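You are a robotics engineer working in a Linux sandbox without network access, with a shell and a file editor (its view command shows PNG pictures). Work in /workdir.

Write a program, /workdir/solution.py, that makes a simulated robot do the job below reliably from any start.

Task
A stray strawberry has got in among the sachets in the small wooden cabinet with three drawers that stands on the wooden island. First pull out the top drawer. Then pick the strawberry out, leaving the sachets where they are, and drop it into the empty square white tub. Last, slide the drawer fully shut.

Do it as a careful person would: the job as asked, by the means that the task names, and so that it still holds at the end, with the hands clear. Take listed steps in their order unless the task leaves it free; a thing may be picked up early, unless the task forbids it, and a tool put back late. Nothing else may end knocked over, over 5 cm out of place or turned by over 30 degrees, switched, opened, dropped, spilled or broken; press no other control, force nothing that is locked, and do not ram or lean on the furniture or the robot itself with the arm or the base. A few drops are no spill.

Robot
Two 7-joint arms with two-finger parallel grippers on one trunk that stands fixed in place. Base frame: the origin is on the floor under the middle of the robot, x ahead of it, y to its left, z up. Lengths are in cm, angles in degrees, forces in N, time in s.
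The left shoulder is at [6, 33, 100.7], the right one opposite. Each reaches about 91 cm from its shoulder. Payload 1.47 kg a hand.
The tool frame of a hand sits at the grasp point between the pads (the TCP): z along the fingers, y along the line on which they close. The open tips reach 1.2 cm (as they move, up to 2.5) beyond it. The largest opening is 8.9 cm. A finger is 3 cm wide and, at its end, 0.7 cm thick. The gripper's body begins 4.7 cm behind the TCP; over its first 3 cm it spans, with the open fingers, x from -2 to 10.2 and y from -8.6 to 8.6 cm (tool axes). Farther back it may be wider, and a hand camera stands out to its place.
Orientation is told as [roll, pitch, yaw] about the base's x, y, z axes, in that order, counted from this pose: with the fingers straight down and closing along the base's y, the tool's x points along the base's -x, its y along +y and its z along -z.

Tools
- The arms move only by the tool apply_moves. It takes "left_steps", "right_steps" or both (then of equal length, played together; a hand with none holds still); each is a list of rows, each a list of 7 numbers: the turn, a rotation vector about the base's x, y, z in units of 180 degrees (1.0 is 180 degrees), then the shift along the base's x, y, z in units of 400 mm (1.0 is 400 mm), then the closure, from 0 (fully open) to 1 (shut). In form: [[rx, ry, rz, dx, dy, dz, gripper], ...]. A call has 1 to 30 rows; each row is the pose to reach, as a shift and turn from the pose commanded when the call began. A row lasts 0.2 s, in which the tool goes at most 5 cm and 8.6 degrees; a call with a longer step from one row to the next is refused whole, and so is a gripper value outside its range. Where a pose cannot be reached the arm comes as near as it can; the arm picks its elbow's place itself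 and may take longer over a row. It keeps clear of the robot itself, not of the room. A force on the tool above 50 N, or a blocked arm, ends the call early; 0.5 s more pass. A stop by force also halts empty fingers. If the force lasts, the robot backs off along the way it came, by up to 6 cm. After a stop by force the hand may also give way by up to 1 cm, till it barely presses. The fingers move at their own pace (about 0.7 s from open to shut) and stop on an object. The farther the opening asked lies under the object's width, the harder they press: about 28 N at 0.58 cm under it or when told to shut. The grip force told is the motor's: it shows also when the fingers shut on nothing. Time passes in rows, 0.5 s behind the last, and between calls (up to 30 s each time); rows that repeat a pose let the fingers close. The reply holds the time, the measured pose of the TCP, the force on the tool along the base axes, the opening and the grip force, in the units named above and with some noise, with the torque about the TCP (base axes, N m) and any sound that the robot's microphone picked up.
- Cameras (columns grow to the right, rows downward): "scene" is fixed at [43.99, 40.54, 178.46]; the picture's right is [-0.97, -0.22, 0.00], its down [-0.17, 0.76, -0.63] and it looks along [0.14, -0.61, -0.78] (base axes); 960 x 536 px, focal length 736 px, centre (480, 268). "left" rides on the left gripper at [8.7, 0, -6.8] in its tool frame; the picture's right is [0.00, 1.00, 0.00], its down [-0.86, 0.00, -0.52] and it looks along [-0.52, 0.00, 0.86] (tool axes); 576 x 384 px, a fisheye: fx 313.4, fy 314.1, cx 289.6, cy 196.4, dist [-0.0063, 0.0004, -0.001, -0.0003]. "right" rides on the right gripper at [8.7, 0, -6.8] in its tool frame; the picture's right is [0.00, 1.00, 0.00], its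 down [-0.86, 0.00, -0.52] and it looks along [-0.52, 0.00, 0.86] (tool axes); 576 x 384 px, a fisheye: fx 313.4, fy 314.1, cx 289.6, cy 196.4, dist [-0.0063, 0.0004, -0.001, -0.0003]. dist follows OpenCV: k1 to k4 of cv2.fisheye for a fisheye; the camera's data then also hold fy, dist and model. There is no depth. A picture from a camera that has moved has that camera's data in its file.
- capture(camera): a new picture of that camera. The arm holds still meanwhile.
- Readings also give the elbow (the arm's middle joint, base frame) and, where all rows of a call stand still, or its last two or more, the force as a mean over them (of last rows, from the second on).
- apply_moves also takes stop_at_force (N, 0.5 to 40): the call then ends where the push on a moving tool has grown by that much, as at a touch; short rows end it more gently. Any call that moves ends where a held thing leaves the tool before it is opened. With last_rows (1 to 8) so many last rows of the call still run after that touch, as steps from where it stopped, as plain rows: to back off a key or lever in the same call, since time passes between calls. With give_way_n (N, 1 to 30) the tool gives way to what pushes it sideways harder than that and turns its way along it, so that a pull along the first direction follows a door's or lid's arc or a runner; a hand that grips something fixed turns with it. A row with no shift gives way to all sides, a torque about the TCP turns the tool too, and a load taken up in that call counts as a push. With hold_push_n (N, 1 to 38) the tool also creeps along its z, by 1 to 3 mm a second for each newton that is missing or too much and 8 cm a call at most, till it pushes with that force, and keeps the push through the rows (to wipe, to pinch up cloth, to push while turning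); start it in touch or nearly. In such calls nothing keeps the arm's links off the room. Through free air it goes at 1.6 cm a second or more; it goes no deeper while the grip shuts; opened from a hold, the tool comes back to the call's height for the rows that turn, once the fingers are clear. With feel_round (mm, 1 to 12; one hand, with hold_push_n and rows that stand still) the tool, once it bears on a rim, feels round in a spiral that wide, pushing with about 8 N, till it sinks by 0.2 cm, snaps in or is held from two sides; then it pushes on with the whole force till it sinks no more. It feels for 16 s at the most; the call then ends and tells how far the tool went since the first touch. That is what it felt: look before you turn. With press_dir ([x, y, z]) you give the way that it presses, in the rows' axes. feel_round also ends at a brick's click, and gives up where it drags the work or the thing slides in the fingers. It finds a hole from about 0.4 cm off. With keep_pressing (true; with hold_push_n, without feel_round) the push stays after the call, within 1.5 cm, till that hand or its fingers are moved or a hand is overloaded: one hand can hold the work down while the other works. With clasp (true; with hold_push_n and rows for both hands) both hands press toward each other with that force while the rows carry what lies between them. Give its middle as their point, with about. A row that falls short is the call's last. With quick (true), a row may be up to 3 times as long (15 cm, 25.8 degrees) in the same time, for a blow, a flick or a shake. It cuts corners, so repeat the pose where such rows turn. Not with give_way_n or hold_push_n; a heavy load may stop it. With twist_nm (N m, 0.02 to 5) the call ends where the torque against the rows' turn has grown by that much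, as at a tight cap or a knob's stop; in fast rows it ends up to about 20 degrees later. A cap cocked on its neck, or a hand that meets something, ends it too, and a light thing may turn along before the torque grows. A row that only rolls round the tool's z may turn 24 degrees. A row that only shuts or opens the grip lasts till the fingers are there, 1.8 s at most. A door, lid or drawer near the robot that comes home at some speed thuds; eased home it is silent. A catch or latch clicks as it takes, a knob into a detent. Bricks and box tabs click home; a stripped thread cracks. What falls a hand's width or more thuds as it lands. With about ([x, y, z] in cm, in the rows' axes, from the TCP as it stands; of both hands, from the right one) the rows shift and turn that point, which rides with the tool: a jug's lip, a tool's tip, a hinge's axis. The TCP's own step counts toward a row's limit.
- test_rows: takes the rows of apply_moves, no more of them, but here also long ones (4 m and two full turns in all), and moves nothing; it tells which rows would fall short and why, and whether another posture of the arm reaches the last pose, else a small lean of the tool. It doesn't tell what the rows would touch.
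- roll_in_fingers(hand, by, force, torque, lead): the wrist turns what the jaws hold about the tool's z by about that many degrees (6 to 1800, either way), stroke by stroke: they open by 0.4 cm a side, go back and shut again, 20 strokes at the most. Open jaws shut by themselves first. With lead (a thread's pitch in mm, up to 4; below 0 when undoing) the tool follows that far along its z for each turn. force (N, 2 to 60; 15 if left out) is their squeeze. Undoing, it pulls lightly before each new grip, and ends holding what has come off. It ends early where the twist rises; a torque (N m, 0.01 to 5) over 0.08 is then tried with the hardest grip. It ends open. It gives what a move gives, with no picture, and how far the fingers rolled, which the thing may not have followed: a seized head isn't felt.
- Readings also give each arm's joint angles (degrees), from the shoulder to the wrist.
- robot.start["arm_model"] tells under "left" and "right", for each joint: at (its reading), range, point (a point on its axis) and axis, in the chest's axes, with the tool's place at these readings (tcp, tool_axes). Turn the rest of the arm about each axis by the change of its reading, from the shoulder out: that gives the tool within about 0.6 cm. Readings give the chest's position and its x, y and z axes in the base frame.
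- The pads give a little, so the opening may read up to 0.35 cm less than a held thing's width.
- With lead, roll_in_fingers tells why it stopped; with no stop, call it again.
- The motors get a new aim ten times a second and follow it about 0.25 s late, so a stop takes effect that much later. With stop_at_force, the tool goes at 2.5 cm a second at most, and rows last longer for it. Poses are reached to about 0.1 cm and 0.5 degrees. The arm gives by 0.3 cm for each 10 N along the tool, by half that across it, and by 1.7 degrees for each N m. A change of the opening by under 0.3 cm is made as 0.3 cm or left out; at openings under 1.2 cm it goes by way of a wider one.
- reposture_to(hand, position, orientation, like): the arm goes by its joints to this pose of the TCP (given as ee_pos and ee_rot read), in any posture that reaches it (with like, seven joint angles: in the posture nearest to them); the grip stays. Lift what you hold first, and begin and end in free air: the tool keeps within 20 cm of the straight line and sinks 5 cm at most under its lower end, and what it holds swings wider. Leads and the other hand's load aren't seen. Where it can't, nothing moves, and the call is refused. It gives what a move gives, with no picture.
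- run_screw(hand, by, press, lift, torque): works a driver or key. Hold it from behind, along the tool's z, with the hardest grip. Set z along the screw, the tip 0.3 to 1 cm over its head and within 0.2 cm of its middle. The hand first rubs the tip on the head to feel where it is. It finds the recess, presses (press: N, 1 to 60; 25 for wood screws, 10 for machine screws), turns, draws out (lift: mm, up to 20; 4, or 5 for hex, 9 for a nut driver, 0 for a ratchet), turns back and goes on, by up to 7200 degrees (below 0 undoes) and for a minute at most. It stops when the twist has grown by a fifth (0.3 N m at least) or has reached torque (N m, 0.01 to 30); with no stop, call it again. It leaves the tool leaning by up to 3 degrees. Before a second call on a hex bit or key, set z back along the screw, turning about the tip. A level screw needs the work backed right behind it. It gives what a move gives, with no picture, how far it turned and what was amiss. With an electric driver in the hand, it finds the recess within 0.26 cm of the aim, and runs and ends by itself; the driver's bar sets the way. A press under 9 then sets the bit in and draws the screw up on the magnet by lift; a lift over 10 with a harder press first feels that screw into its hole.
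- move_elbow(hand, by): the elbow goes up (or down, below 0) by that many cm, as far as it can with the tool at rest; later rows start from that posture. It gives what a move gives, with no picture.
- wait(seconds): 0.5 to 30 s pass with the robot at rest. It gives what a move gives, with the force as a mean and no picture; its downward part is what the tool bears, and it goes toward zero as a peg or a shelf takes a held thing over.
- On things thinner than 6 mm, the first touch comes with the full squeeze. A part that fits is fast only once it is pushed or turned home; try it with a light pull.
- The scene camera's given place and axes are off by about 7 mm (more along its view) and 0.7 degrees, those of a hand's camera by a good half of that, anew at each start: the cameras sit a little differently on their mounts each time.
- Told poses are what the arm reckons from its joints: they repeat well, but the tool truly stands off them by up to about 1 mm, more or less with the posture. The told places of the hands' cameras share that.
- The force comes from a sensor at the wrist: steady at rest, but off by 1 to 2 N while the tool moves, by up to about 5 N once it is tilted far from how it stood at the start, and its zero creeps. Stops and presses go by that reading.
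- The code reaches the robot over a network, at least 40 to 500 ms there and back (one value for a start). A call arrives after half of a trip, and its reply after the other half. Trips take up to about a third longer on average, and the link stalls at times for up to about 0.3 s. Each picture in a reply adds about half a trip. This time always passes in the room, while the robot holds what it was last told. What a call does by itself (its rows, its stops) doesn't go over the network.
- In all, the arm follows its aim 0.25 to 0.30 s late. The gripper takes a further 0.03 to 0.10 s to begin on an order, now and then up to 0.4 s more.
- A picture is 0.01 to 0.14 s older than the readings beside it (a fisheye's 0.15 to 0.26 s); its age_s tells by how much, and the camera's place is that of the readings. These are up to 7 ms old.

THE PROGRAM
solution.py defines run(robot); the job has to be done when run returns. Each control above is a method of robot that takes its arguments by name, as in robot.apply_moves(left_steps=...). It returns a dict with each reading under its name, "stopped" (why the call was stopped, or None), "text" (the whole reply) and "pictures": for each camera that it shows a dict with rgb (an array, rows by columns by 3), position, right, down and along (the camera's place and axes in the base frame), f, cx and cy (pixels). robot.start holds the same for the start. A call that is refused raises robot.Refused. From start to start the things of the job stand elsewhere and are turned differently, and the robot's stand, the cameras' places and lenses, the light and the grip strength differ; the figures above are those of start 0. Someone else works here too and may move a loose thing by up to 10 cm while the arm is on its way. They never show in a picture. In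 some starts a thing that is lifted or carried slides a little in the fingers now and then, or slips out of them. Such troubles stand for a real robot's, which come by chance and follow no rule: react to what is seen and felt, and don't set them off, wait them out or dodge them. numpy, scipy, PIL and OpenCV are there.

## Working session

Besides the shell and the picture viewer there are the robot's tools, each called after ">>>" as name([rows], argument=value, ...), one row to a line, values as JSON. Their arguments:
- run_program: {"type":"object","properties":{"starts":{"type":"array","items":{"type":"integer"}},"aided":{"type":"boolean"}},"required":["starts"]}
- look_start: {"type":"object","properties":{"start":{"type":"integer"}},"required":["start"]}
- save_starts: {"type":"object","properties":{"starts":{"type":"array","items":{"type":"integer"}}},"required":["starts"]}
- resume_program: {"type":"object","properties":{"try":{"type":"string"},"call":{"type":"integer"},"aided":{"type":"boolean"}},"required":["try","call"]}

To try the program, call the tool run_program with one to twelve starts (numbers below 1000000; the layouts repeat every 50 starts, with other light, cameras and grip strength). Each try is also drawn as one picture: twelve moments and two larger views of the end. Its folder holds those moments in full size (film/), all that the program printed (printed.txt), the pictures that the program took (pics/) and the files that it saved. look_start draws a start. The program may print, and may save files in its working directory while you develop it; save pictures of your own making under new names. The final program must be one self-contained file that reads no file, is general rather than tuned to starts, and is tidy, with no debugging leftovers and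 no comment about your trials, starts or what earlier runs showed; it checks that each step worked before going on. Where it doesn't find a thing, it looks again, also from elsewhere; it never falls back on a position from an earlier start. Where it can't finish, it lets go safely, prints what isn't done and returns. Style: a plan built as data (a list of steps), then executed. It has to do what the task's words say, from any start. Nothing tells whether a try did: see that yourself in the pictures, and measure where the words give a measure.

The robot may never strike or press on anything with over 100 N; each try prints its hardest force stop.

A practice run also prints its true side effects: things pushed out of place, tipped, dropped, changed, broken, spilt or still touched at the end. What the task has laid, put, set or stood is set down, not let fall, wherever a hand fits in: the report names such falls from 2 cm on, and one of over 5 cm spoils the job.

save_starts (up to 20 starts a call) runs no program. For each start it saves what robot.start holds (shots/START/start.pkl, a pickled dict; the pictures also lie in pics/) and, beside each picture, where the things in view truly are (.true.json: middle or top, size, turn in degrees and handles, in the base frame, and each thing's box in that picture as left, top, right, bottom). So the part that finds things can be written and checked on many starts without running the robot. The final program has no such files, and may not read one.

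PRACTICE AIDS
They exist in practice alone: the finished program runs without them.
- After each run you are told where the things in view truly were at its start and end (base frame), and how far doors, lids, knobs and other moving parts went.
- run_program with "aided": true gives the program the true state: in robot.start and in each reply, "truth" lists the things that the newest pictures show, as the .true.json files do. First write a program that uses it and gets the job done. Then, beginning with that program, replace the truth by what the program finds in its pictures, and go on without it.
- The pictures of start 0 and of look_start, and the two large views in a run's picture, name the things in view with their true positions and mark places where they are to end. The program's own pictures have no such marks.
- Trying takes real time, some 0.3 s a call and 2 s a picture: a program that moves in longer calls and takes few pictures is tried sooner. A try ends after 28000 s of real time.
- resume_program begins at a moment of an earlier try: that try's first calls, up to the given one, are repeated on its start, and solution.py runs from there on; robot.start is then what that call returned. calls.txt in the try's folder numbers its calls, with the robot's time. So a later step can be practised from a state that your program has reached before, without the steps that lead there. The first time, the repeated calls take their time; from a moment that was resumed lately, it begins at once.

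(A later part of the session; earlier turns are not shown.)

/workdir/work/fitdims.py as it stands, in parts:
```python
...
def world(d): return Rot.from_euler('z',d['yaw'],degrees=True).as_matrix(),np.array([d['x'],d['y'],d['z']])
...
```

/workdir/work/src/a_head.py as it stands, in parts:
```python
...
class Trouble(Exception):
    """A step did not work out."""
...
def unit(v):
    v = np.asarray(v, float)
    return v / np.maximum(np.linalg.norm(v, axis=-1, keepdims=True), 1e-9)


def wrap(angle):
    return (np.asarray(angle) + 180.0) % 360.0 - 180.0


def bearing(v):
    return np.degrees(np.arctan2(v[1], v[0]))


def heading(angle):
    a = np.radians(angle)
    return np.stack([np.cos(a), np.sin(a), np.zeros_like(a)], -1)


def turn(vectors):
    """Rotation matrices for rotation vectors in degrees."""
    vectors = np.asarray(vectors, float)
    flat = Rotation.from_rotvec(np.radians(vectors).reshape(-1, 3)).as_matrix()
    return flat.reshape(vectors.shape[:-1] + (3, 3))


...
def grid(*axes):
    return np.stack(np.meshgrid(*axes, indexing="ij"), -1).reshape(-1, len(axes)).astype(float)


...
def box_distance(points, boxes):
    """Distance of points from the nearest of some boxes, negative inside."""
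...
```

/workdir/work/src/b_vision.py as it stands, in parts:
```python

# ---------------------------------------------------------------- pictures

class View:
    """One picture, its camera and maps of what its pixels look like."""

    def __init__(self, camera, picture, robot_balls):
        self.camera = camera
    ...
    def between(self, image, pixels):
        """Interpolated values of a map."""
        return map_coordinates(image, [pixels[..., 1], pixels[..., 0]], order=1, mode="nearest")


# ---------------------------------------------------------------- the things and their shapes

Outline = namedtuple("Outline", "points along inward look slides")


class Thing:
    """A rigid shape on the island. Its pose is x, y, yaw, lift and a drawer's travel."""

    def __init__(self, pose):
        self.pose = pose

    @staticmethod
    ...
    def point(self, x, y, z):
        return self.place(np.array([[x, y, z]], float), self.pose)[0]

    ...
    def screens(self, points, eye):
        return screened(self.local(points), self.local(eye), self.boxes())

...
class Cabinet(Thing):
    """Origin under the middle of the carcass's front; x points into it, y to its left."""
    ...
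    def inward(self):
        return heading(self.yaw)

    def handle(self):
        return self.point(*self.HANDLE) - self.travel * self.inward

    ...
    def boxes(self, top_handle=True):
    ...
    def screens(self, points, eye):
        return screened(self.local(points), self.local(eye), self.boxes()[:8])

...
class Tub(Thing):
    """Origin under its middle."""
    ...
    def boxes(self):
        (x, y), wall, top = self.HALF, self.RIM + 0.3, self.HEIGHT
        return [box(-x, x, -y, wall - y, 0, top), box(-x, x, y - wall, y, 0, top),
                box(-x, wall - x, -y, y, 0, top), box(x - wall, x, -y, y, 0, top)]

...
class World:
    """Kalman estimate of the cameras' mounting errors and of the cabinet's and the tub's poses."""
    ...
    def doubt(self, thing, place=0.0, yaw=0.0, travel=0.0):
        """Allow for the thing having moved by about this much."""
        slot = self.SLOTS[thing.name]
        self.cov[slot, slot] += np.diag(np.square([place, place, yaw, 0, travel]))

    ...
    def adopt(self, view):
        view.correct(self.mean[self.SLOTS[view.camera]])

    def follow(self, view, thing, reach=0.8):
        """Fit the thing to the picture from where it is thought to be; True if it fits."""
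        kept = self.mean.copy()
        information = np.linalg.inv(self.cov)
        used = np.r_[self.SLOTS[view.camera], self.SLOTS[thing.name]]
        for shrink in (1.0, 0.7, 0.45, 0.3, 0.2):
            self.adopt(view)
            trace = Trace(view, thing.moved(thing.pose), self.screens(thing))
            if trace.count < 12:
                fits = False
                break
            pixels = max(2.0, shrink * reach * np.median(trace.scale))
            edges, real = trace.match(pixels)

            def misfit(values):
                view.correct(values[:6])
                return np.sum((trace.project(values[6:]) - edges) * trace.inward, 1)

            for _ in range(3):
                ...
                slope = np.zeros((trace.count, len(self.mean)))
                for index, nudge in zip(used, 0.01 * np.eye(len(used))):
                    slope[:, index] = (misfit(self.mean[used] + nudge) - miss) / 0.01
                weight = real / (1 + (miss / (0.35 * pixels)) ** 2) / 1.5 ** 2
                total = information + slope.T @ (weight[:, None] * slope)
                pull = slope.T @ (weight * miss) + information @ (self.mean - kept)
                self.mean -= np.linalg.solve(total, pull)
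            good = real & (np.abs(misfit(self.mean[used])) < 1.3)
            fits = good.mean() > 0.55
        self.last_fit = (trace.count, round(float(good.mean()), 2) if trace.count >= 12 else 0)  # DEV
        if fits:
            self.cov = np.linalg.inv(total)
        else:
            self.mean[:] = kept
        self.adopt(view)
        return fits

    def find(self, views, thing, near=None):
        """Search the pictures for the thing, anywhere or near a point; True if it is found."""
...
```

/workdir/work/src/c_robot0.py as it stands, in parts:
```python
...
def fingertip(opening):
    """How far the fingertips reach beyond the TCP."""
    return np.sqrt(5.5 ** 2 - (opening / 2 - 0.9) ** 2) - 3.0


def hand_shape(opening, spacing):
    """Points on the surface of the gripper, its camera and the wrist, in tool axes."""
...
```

View /workdir/work/z2.png

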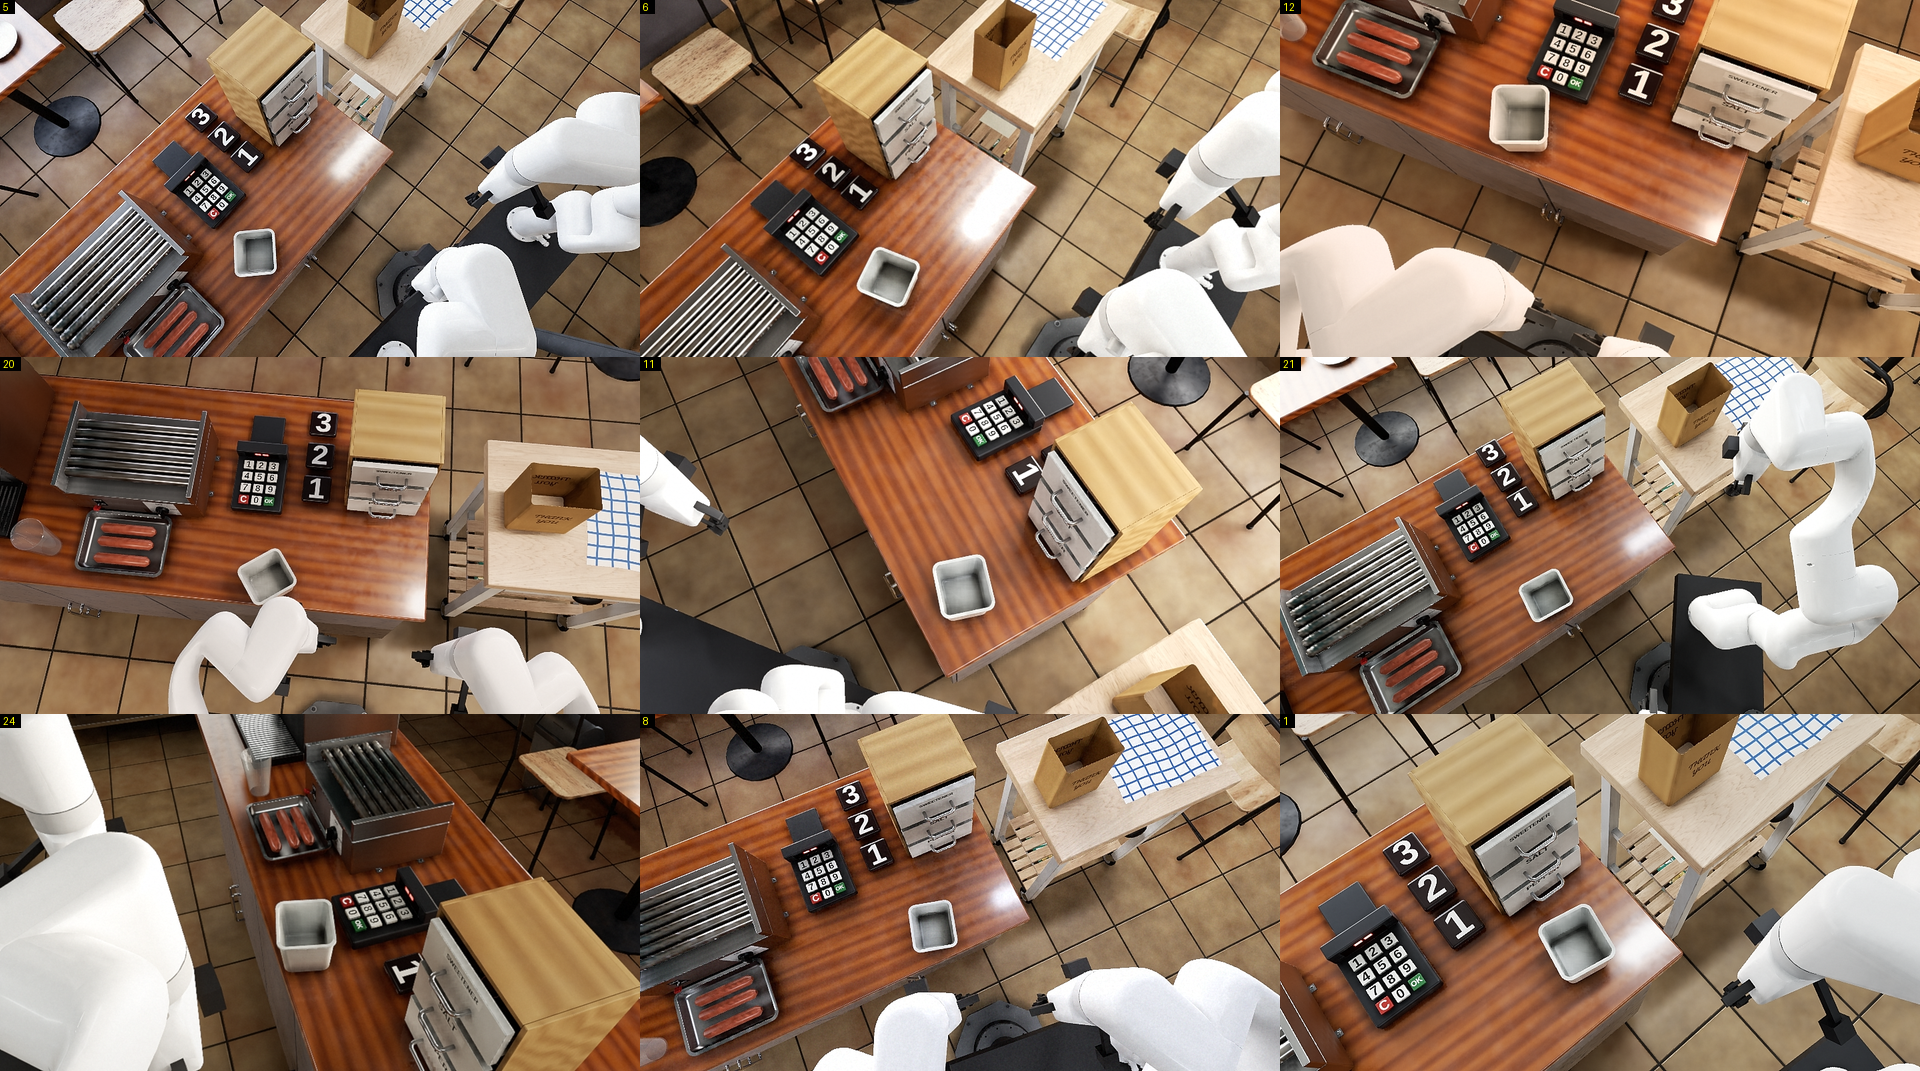

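```bash
cd /workdir/work/src; python3 - <<'E'
s=open('b_vision.py').read()
s=s.replace('''        return map_coordinates(image, [pixels[..., 1], pixels[..., 0]], order=1, mode="nearest")
''','''        return map_coordinates(image, [pixels[..., 1], pixels[..., 0]], order=1, mode="nearest")

    def red_spots(self):
        """Each red patch's central ray, angular radius, roundness and share of red."""
        red = self.looks["red"] > 0.5
        joined = cv2.morphologyEx(red.astype(np.uint8), cv2.MORPH_CLOSE, np.ones((3, 3), np.uint8))
        for contour in cv2.findContours(joined, cv2.RETR_EXTERNAL, cv2.CHAIN_APPROX_SIMPLE)[0]:
            if cv2.contourArea(contour) < 15:
                continue
            inside = cv2.fillConvexPoly(np.zeros_like(joined), cv2.convexHull(contour), 1) > 0
            rays = self.rays(np.argwhere(inside)[:, ::-1])
            narrow, wide = 2 * np.sqrt(np.linalg.eigvalsh(np.cov(rays.T))[1:])
            yield Spot(unit(rays.mean(0)), np.sqrt(narrow * wide), narrow / wide, red[inside].mean())
''')
s=s.replace('''# ---------------------------------------------------------------- pictures

''','''# ---------------------------------------------------------------- pictures

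Spot = namedtuple("Spot", "ray radius roundness fill")


''')
s=s.replace('''        """Fit the thing to the picture from where it is thought to be; True if it fits."""''','''        """Fit the thing to the picture from where it is thought to be.

        True if it fits, False if it doesn't, None if too little of it would show to tell.
        """''')
s=s.replace('''                fits = False
                break''','''                fits = None
                break''')
s=s.replace("fits = good.mean() > 0.55","fits = bool(good.mean() > 0.55)")
open('b_vision.py','w').write(s)
E
cat > d_arm.py <<'E'


def tool_axes(poses):
    """The tool's axes at hand poses.

    A hand pose is the TCP's x, y and z, the fingers' lean from straight down toward x and toward
    y, and their twist. The twist is not wrapped: it tells which way round the wrist has rolled.
    """
    poses = np.asarray(poses, float)
    lean = np.stack([poses[..., 4], -poses[..., 3], 0 * poses[..., 3]], -1)
    return turn(lean) @ turn(UP * poses[..., 5:]) @ FINGERS_DOWN


def shifted(pose, shift):
    return pose + np.r_[shift, 0, 0, 0]


def drawn_back(pose, distance):
    return shifted(pose, -distance * tool_axes(pose)[:, 2])


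def sweep(start, goal):
    """About how far the hand's parts travel between two poses."""
    change = goal - start
    return np.linalg.norm(change[..., :3], axis=-1) + 0.2 * np.linalg.norm(change[..., 3:], axis=-1)


def poses_between(start, goal, spacing):
    return np.linspace(start, goal, int(sweep(start, goal) / spacing) + 2)


class Arm:
    """One arm: its readings, its reach and straight moves of its hand."""

    TCP_TO_WRIST = 24.68
    WRIST_OFFSET = 7.6
    SHOULDER_TO_WRIST = 64.88

    def __init__(self, robot, side):
        self.robot, self.side = robot, side
        self.sign = 1 if side == "left" else -1
        start = robot.start
        in_chest = np.array(start["arm_model"][side]["point"][0])
        self.shoulder = start["chest position"] + in_chest @ np.array(start["chest axes"])
        self.read(start)
        self.asked_opening = FULL_OPENING

    def read(self, reply):
        def reading(name):
            return np.array(reply[f"{self.side}_{name}"], float)

        self.axes = Rotation.from_euler("xyz", reading("ee_rot"), degrees=True).as_matrix() @ FINGERS_DOWN
        fingers = self.axes[:, 2]
        lean = unit(fingers[:2]) * np.degrees(np.arccos(np.clip(-fingers[2], -1, 1)))
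        twist = bearing(turn([-lean[1], lean[0], 0]) @ -self.axes[:, 0])
        middle = 120 * self.sign
        self.pose = np.r_[reading("ee_pos"), lean, middle + wrap(twist - middle)]
        self.elbow, self.force = reading("elbow"), reading("force")
        self.opening, self.grip_force = float(reading("grip_width")), float(reading("grasp_force"))
        self.angles = reading("joint angles")  # DEV

    def balls(self):
        """Balls (x, y, z, radius) that cover the arm, to leave it out of the pictures."""
        tcp, fingers = self.pose[:3], self.axes[:, 2]
        flange = tcp - self.TCP_TO_WRIST * fingers
        aside = np.cross(np.cross(fingers, self.elbow - flange), fingers)
        wrist = flange + self.WRIST_OFFSET * unit(aside)
        links = [(self.shoulder, self.elbow, 7.5), (self.elbow, wrist, 6.5),
                 (wrist, flange, 6.0), (flange, tcp - 9 * fingers, 5.0)]
        hand = hand_shape(self.opening, 0.8)
        hand = hand[(hand[:, 2] > -8) & (hand[:, 0] < 5)] @ self.axes.T + tcp
        parts = [(np.linspace(a, b, 10), radius) for a, b, radius in links] + [(hand, 0.5)]
        return np.vstack([np.column_stack([points, np.full(len(points), r)]) for points, r in parts])

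    def poses(self, point, in_tool, tilt, azimuth, roll):
        """Poses that bring tool points onto a point, with the fingers tilted toward an azimuth.

        At roll 0 the camera is under the fingers, at 90 on their inner side, at 180 over them.
        """
        tilt, azimuth, roll = np.broadcast_arrays(np.atleast_1d(tilt), azimuth, roll)
        poses = np.column_stack([np.zeros((len(tilt), 3)), tilt[:, None] * heading(azimuth)[:, :2],
                                 azimuth + self.sign * roll])
        poses[:, :3] = point - (tool_axes(poses) @ np.asarray(in_tool, float)[..., None])[..., 0]
        return poses

    def toward(self, point):
        return bearing(point - self.shoulder)

    def spare_reach(self, poses):
        """How much farther the arm could stretch at these poses."""
        fingers = tool_axes(poses)[..., 2]
        span = poses[..., :3] - self.TCP_TO_WRIST * fingers - self.shoulder
        along = np.sum(span * fingers, -1)
        across = np.linalg.norm(np.cross(span, fingers), axis=-1)
        return self.SHOULDER_TO_WRIST - np.hypot(along, across - self.WRIST_OFFSET)

    def rows(self, poses):
        turns = Rotation.from_matrix(tool_axes(poses) @ self.axes.T).as_rotvec(degrees=True)
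        closure = np.full(len(poses), 1 - self.asked_opening / FULL_OPENING)
        rows = np.column_stack([turns / 180, (poses[:, :3] - self.pose[:3]) / 40, closure])
        return {f"{self.side}_steps": rows.tolist()}

    def can_follow(self, path):
        """Whether the robot finds the way through these poses within the arm's reach."""
        legs = list(zip([self.pose] + path, path))
        spacing = max(sum(sweep(*leg) for leg in legs) / (29 - len(legs)), 2.0)
        poses = np.vstack([poses_between(*leg, spacing)[1:] for leg in legs])
        text = self.robot.test_rows(**self.rows(poses))["text"]
        if "fall short" in text: note("test_rows", np.round(path, 1).tolist(), text)  # DEV
        return "fall short" not in text

    def move(self, goal, pace=2.5, **options):
        """Go straight to a pose, by pace cm a row on average. Returns why it stopped, if it did."""
        change = goal - self.pose
        extent = max(np.linalg.norm(change[:3]), 0.55 * (np.linalg.norm(change[3:5]) + abs(change[5])))
        share = np.linspace(0, 1, int(extent / pace) + 3)[1:]
        poses = self.pose + np.outer(share * share * (3 - 2 * share), change)
        for batch in np.array_split(poses, len(poses) // 25 + 1):
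            reply = self.robot.apply_moves(**self.rows(batch), **options)
            self.read(reply)
            note("move", self.side, goal.round(1), "->", (self.pose - goal).round(2), self.angles.round(), "F", self.force, "grip", self.opening, self.grip_force, reply["stopped"], [l for l in reply["text"].split("\n") if l.startswith("heard") or "reach" in l], t=reply["time_s"])  # DEV
            if reply["stopped"]:
                return str(reply["stopped"])
        return "out of reach" if sweep(self.pose, goal) > 1.0 else None

    def go(self, goal, pace=2.5, **options):
        stopped = self.move(goal, pace, **options)
        if stopped:
            raise Trouble(f"the {self.side} hand stopped on its way: {stopped}")

    def set_opening(self, opening):
        self.asked_opening = min(opening, FULL_OPENING)
        self.read(self.robot.apply_moves(**self.rows(np.tile(self.pose, (2, 1)))))
        note("grip", round(opening, 2), "->", self.opening, self.grip_force, "F", self.force)  # DEV
E
cat > e_job.py <<'E'


# ---------------------------------------------------------------- the job

Berry = namedtuple("Berry", "place position")
Approach = namedtuple("Approach", "entry target")


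class Job:
    """What is known of the scene, and the actions and checks that the plan is made of."""

    HANDLE_OPENING = 4.0
    BERRY_OPENING = 4.6
    GENTLE_GRIP = 2.2
    FREE_AIR = 1.5

    def __init__(self, robot):
        self.robot = robot
        self.arms = [Arm(robot, side) for side in ("left", "right")]
        self.arm = None
        self.world = World()
        self.cabinet, self.tub = self.world.cabinet, self.world.tub
        self.cabinet_home = None
        self.other_reds = []
        self.berry = Berry("drawer", None)
        self.grasp = None
        self.way_out = None
        self.felt_shut = False

    # -------- moving

    def shape(self, opening, spacing):
        """The hand's surface, with the strawberry if it holds it."""
        points = hand_shape(opening, spacing)
        if self.holds_berry():
            ball = unit(grid(*[[-1, -0.4, 0.4, 1]] * 3)) * (BERRY_RADIUS + 0.15)
            points = np.vstack([points, ball + self.berry.position])
        return points

    def clearance(self, poses, shape, handle=True):
        """How far the hand stays from the cabinet, the tub and the island at each pose."""
        result = []
        for batch in np.array_split(poses, len(poses) // 100 + 1):
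            points = shape @ tool_axes(batch).transpose(0, 2, 1) + batch[:, None, :3]
            gaps = [points[..., 2] - ISLAND_TOP + 0.5]
            if self.cabinet in self.world.found:
                gaps.append(box_distance(self.cabinet.local(points), self.cabinet.boxes(handle)))
            if self.tub in self.world.found:
                gaps.append(self.tub.distance(points))
            result.append(np.min(gaps, (0, 2)))
        return np.concatenate(result)

    def routes(self, goal):
        """Ways through free air from the hand's pose to the goal, the shortest first."""
        arm, shape = self.arm, self.shape(max(self.arm.opening, self.arm.asked_opening), 1.2)

        def room(poses):
            return np.minimum(self.clearance(poses, shape), arm.spare_reach(poses) + 1.0)

        out = -self.cabinet.inward
        aside = np.cross(UP, out)
        ends = [arm.pose, goal]
        nodes = np.array(ends + [
            np.r_[end[:3] + shift, attitude[3:]] for end in ends for attitude in ends + [sum(ends) / 2]
            for shift in (5 * UP, 13 * UP, -8 * tool_axes(end)[:, 2], 8 * out, 16 * out,
                          10 * out + 6 * UP, 12 * aside, -12 * aside)])
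        rooms = np.minimum(room(nodes), self.FREE_AIR)
        vias = [k for k in range(2, len(nodes)) if rooms[k] >= self.FREE_AIR]
        lengths = sweep(nodes[:, None], nodes) + 3.0
        ways = [(0, *via, 1) for count in range(3) for via in itertools.permutations(vias, count)]
        ways.sort(key=lambda way: lengths[way[:-1], way[1:]].sum())

        @functools.lru_cache(None)
        def free(a, b):
            poses = poses_between(nodes[a], nodes[b], 1.2)
            needed = np.minimum(rooms[a] + 0.2 * sweep(nodes[a], poses), rooms[b] + 0.2 * sweep(poses, nodes[b]))
            return np.all(room(poses) >= np.minimum(needed, self.FREE_AIR) - 0.25)

        for way in ways:
            if all(map(free, way[:-1], way[1:])):
                yield list(nodes[list(way[1:])])

    def travel(self, choices):
        """Go to the first pose of the first choice whose poses can all be reached; returns it."""
        for choice in itertools.islice(choices, 10):
            for route in itertools.islice(self.routes(choice[0]), 2):
                if self.arm.can_follow(route + list(choice[1:])):
                    for pose in route:
                        self.arm.go(pose, 1.8 if self.holds_berry() else 2.5)
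                    return choice
        raise Trouble(f"the {self.arm.side} hand finds no free way")

    def approaches(self, poses, costs, entry, shape, margin, handle=True):
        """The clear and reachable ones of these poses, cheapest first, each with its entry."""
        for target in poses[np.argsort(costs)[:np.isfinite(costs).sum()]]:
            line = poses_between(entry(target), target, 0.5)
            if self.arm.spare_reach(line).min() > 0.2 and self.clearance(line, shape, handle).min() > margin:
                yield Approach(entry(target), target)

    def enter(self, approach):
        """Feel the way from the entry to the target, ready to stop at a touch."""
        self.way_out = approach.entry
        for attempt in range(3):
            before = self.arm.force
            stopped = self.arm.move(approach.target, 0.4, stop_at_force=3.5)
            if not stopped:
                return
            if np.linalg.norm(self.arm.force - before) > 2.0:
                break
        raise Trouble(f"the hand met something: {stopped}")

    def leave(self):
        way_out, self.way_out = self.way_out, None
        if way_out is not None:
            self.arm.go(way_out, 0.8)

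    def park(self, arm):
        """Hold a hand high up at the robot's side, out of the way."""
        for ahead, twist in itertools.product((18, 26), (arm.pose[5], 0.0)):
            pose = np.r_[arm.shoulder + [ahead, 8 * arm.sign, 28], 0, 0, twist]
            if arm.can_follow([pose]):
                arm.go(pose)
                return

    def choose_arm(self, source):
        """Work with the arm that reaches both this point and the tub best."""
        def strain(arm):
            rim = self.tub.point(0, 0, Tub.HEIGHT + 2)
            at_tub = arm.spare_reach(arm.poses(rim, [0, 0, 4], [50, 65, 80], arm.toward(rim), 180)).max()
            at_source = arm.spare_reach(arm.poses(source, [0, 0, 2], 20, self.cabinet.yaw, 180))[0]
            return 100 * (at_tub < 0.5) - min(at_source, 4) - 0.1 * at_tub

        best = min(self.arms, key=strain)
        note("arms", [round(strain(a), 1) for a in self.arms])  # DEV
        if best is not self.arm:
            if self.arm is not None:
                self.stand_clear()
            self.arm = best
            self.park(next(arm for arm in self.arms if arm is not best))

    # -------- looking

    def view(self, camera, picture):
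        view = View(camera, picture, np.vstack([arm.balls() for arm in self.arms]))
        self.world.adopt(view)
        dev_view(self, view, picture)  # DEV
        return view

    def look(self, camera=None):
        camera = camera or self.arm.side
        reply = self.robot.capture(camera=camera)
        dev_truth(reply)  # DEV
        return self.view(camera, reply["pictures"][camera])

    def look_at(self, point, tilt, distance, azimuth=None, roll=180):
        """Look at a point with the hand's camera, from as near this attitude as may be."""
        arm = self.arm
        azimuth = arm.toward(point) if azimuth is None else azimuth
        changes = grid([-20, -10, 0, 10, 20, 30], [-40, -20, 0, 20, 40], [-4, 0, 6, 12, 20, 30])
        changes = changes[tilt + changes[:, 0] <= 90]
        sights = CAMERA_PLACE + np.outer(distance + changes[:, 2], CAMERA_SIGHT)
        poses = arm.poses(point, sights, tilt + changes[:, 0], azimuth + changes[:, 1], roll)
        eyes = poses[:, :3] + tool_axes(poses) @ CAMERA_PLACE
        costs = np.abs(changes) @ [1.0, 0.5, 2.0] + 0.1 * sweep(arm.pose, poses)
        for thing in self.world.found:
            costs += 100 * thing.screens(eyes, point)
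        good = (arm.spare_reach(poses) > 1.5) & (self.clearance(poses, self.shape(arm.opening, 1.2)) > 2.5)
        self.travel([pose] for pose in poses[good][np.argsort(costs[good])])
        return self.look()

    def track(self, view, thing):
        """Update a thing's pose from a picture; search for it if it isn't where it was."""
        fits = self.world.follow(view, thing)
        dev_track(self, view, thing, fits)  # DEV
        if fits is False:
            views = [view] if view.camera == "scene" else [view, self.look("scene")]
            fits = self.world.find(views, thing, near=thing.pose[:2].copy())
            dev_track(self, view, thing, ("find", fits))  # DEV
        return fits

    def search_for(self, thing):
        """Look round for a thing with the scene camera and then with each hand's camera."""
        if self.world.find([self.look("scene")], thing):
            return
        working = self.arm
        for arm in [working] if working else self.arms:
            self.arm = arm
            for azimuth in (0, -35, 35, -70, 70):
                pose = arm.poses(arm.shoulder + 42 * heading(azimuth) + 32 * UP, [0, 0, 0], 65, azimuth, 180)[0]
                with contextlib.suppress(Trouble):
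                    self.travel([[pose]])
                    if self.world.find([self.look()], thing):
                        self.arm = working
                        return
            if not working:
                self.park(arm)
        self.arm = working
        raise Trouble(f"the {thing.name} is nowhere to be seen")

    def see_cabinet(self, view):
        if not self.track(view, self.cabinet):
            view = self.look_at(self.cabinet.point(-3, 0, 30), 70, 34, self.cabinet.yaw)
            if not self.track(view, self.cabinet):
                self.search_for(self.cabinet)

    def see_tub(self, view):
        if not self.track(view, self.tub):
            view = self.look_at(self.tub.point(0, 0, Tub.HEIGHT), 70, 28)
            if not self.track(view, self.tub):
                self.search_for(self.tub)

    def berries(self, view):
        """Where the picture shows a strawberry lying, the likeliest first."""
        cabinet, tub, found = self.cabinet, self.tub, []
        tray, top = cabinet.tray(), cabinet.CARCASS
        beds = [("drawer", cabinet, Cabinet.TRAY_FLOOR, tray[:, :2]),
                ("cabinet", cabinet, top[1, 2], top[:, :2]),
                ("tub", tub, Tub.FLOOR, [-Tub.HALF + 1, Tub.HALF - 1]),
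                ("island", tub, 0.0, [[-70, -70], [70, 70]])]
        for spot in view.red_spots():
            for place, thing, height, (low, high) in beds:
                distance = (thing.point(0, 0, height + BERRY_RADIUS)[2] - view.eye[2]) / spot.ray[2]
                position = view.eye + distance * spot.ray
                size = distance * spot.radius / BERRY_MEAN_RADIUS
                local = thing.local(position)[:2]
                if distance < 0 or np.any(local < low) or np.any(local > high):
                    continue
                hidden = any(other.screens(position[None] + UP, view.eye)[0] for other in (cabinet, tub))
                if place in ("drawer", "tub"):
                    likely = 0.35 < size < 1.35
                else:
                    likely = (0.75 < size < 1.25 and spot.roundness > 0.6 and spot.fill > 0.8
                              and not self.seen_before(position))
                note("  spot", place, position.round(2), "size %.2f round %.2f fill %.2f" % (size, spot.roundness, spot.fill), "hidden" * int(hidden), "likely" * int(likely)) if likely or 0.6 < size < 1.4 else 0  # DEV
                if likely and not hidden:
                    found.append((abs(size - 1) + (place == "island"), Berry(place, position)))
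                    break
        return [berry for _, berry in sorted(found, key=lambda pair: pair[0])]

    def seen_before(self, position):
        """Whether something red was there while the strawberry was still shut in."""
        return any(np.linalg.norm(np.cross(position - eye, ray)) < 2.5 for eye, ray in self.other_reds)

    def find_berry(self):
        """Look for the strawberry where it should be, then wherever it may have fallen."""
        cabinet = self.cabinet
        tray = cabinet.point(-0.5 * cabinet.travel, 0, Cabinet.TRAY_FLOOR + 1)
        floor = self.tub.point(0, 0, 3)
        in_drawer = [(tray, 35, 21, cabinet.yaw), (tray, 60, 24, cabinet.yaw)]
        in_tub = [(floor, 35, 26, None), (floor, 55, 30, None)]
        around = [(cabinet.point(x, y, 0), 50, 42, None) for x, y in ((-20, 5), (-18, 30), (0, 30), (-18, 55))]
        if self.berry.place == "drawer":
            outlooks = in_drawer + in_tub + around
        else:
            outlooks = [None] + in_tub + in_drawer + around + [None]
        for outlook in outlooks:
            with contextlib.suppress(Trouble):
                view = self.look_at(*outlook) if outlook else self.look("scene")
                self.world.follow(view, cabinet)
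                dev_track(self, view, cabinet, "")  # DEV
                for berry in self.berries(view):
                    self.berry = berry
                    return
        self.berry = Berry("lost", None)
        raise Trouble("the strawberry is nowhere to be seen")

    # -------- the drawer

    def handle_holds(self, stroke):
        """Ways to take the handle from which it can be moved inward by stroke."""
        arm, cabinet = self.arm, self.cabinet
        tilt, depth, roll = grid([80, 70, 88, 60], [0.8, 1.3], [90, 270]).T
        poses = arm.poses(cabinet.handle(), np.outer(depth, UP), tilt, cabinet.yaw, roll)
        costs = np.abs(tilt - 78) + 20 * depth + 0.2 * roll
        shape = self.shape(self.HANDLE_OPENING, 0.4)
        for entry, target in self.approaches(poses, costs, lambda pose: drawn_back(pose, 7), shape, 0.4, False):
            yield entry, target, shifted(target, stroke * cabinet.inward), shifted(entry, stroke * cabinet.inward)

    def take_handle(self, stroke):
        arm, cabinet = self.arm, self.cabinet
        arm.set_opening(self.HANDLE_OPENING)
        for attempt in range(4):
            expected = cabinet.handle()
            entry, target = self.travel(self.handle_holds(stroke))[:2]
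            self.see_cabinet(self.look())
            error = cabinet.handle() - expected
            if np.linalg.norm(error) < 0.6 and sweep(arm.pose, entry) < 1:
                self.enter(Approach(entry, shifted(target, error)))
                arm.set_opening(0.0)
                if not 0.35 < arm.opening < 1.4:
                    raise Trouble("the fingers missed the handle")
                return
        raise Trouble("the handle does not stay in one place")

    def slide(self, distance, pace, **options):
        """Move the held handle inward, or outward if the distance is negative."""
        before = self.arm.pose[:3]
        stopped = self.arm.move(shifted(self.arm.pose, distance * self.cabinet.inward), pace, **options)
        self.way_out = drawn_back(self.arm.pose, 7)
        moved = (self.arm.pose[:3] - before) @ self.cabinet.inward
        travel = np.clip(self.cabinet.travel - moved, 0, Cabinet.FULL_TRAVEL)
        self.cabinet.pose[:2] += (moved + travel - self.cabinet.travel) * self.cabinet.inward[:2]
        self.cabinet.pose[4] = travel
        self.world.doubt(self.cabinet, place=0.2, yaw=0.5, travel=0.2)
        return stopped

    def leave_handle(self):
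        self.arm.set_opening(self.HANDLE_OPENING)
        self.leave()
        self.see_cabinet(self.look())

    def pull(self, distance):
        self.take_handle(-distance)
        self.slide(-distance, 0.7)
        self.leave_handle()

    # -------- the strawberry

    def grasps(self, berry):
        """Poses to take the strawberry at, its place in the tool at each, and their costs."""
        arm = self.arm
        ahead = self.cabinet.yaw if berry.place == "drawer" else arm.toward(berry.position)
        tilts = np.r_[0:30:2.5, 30:71:5]
        tilt, swing, roll, aside = grid(tilts, [0, -7, 7, -15, 15, -30, 30, -50, 50, -70, 70, -90, 90],
                                        [180, 0], [0, 0.4, 0.8]).T
        headroom = BERRY_RADIUS - (Cabinet.SACHET_THICKNESS + 0.12 if berry.place == "drawer" else 0.3)
        sin, cos = np.sin(np.radians(tilt)), np.cos(np.radians(tilt))
        depth = np.minimum((headroom - (1.55 - aside) * sin) / cos, 1.1)
        in_tool = np.column_stack([aside * np.cos(np.radians(roll)), 0 * tilt, fingertip(3.0) - depth])
        poses = arm.poses(berry.position, in_tool, tilt, ahead + swing, roll)
        clear = self.clearance(poses + [0, 0, 0.5, 0, 0, 0] * np.array(0), self.shape(self.BERRY_OPENING, 0.4))
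        return poses, in_tool, depth, aside, swing, roll, clear
E
```

```text
(no output)
```

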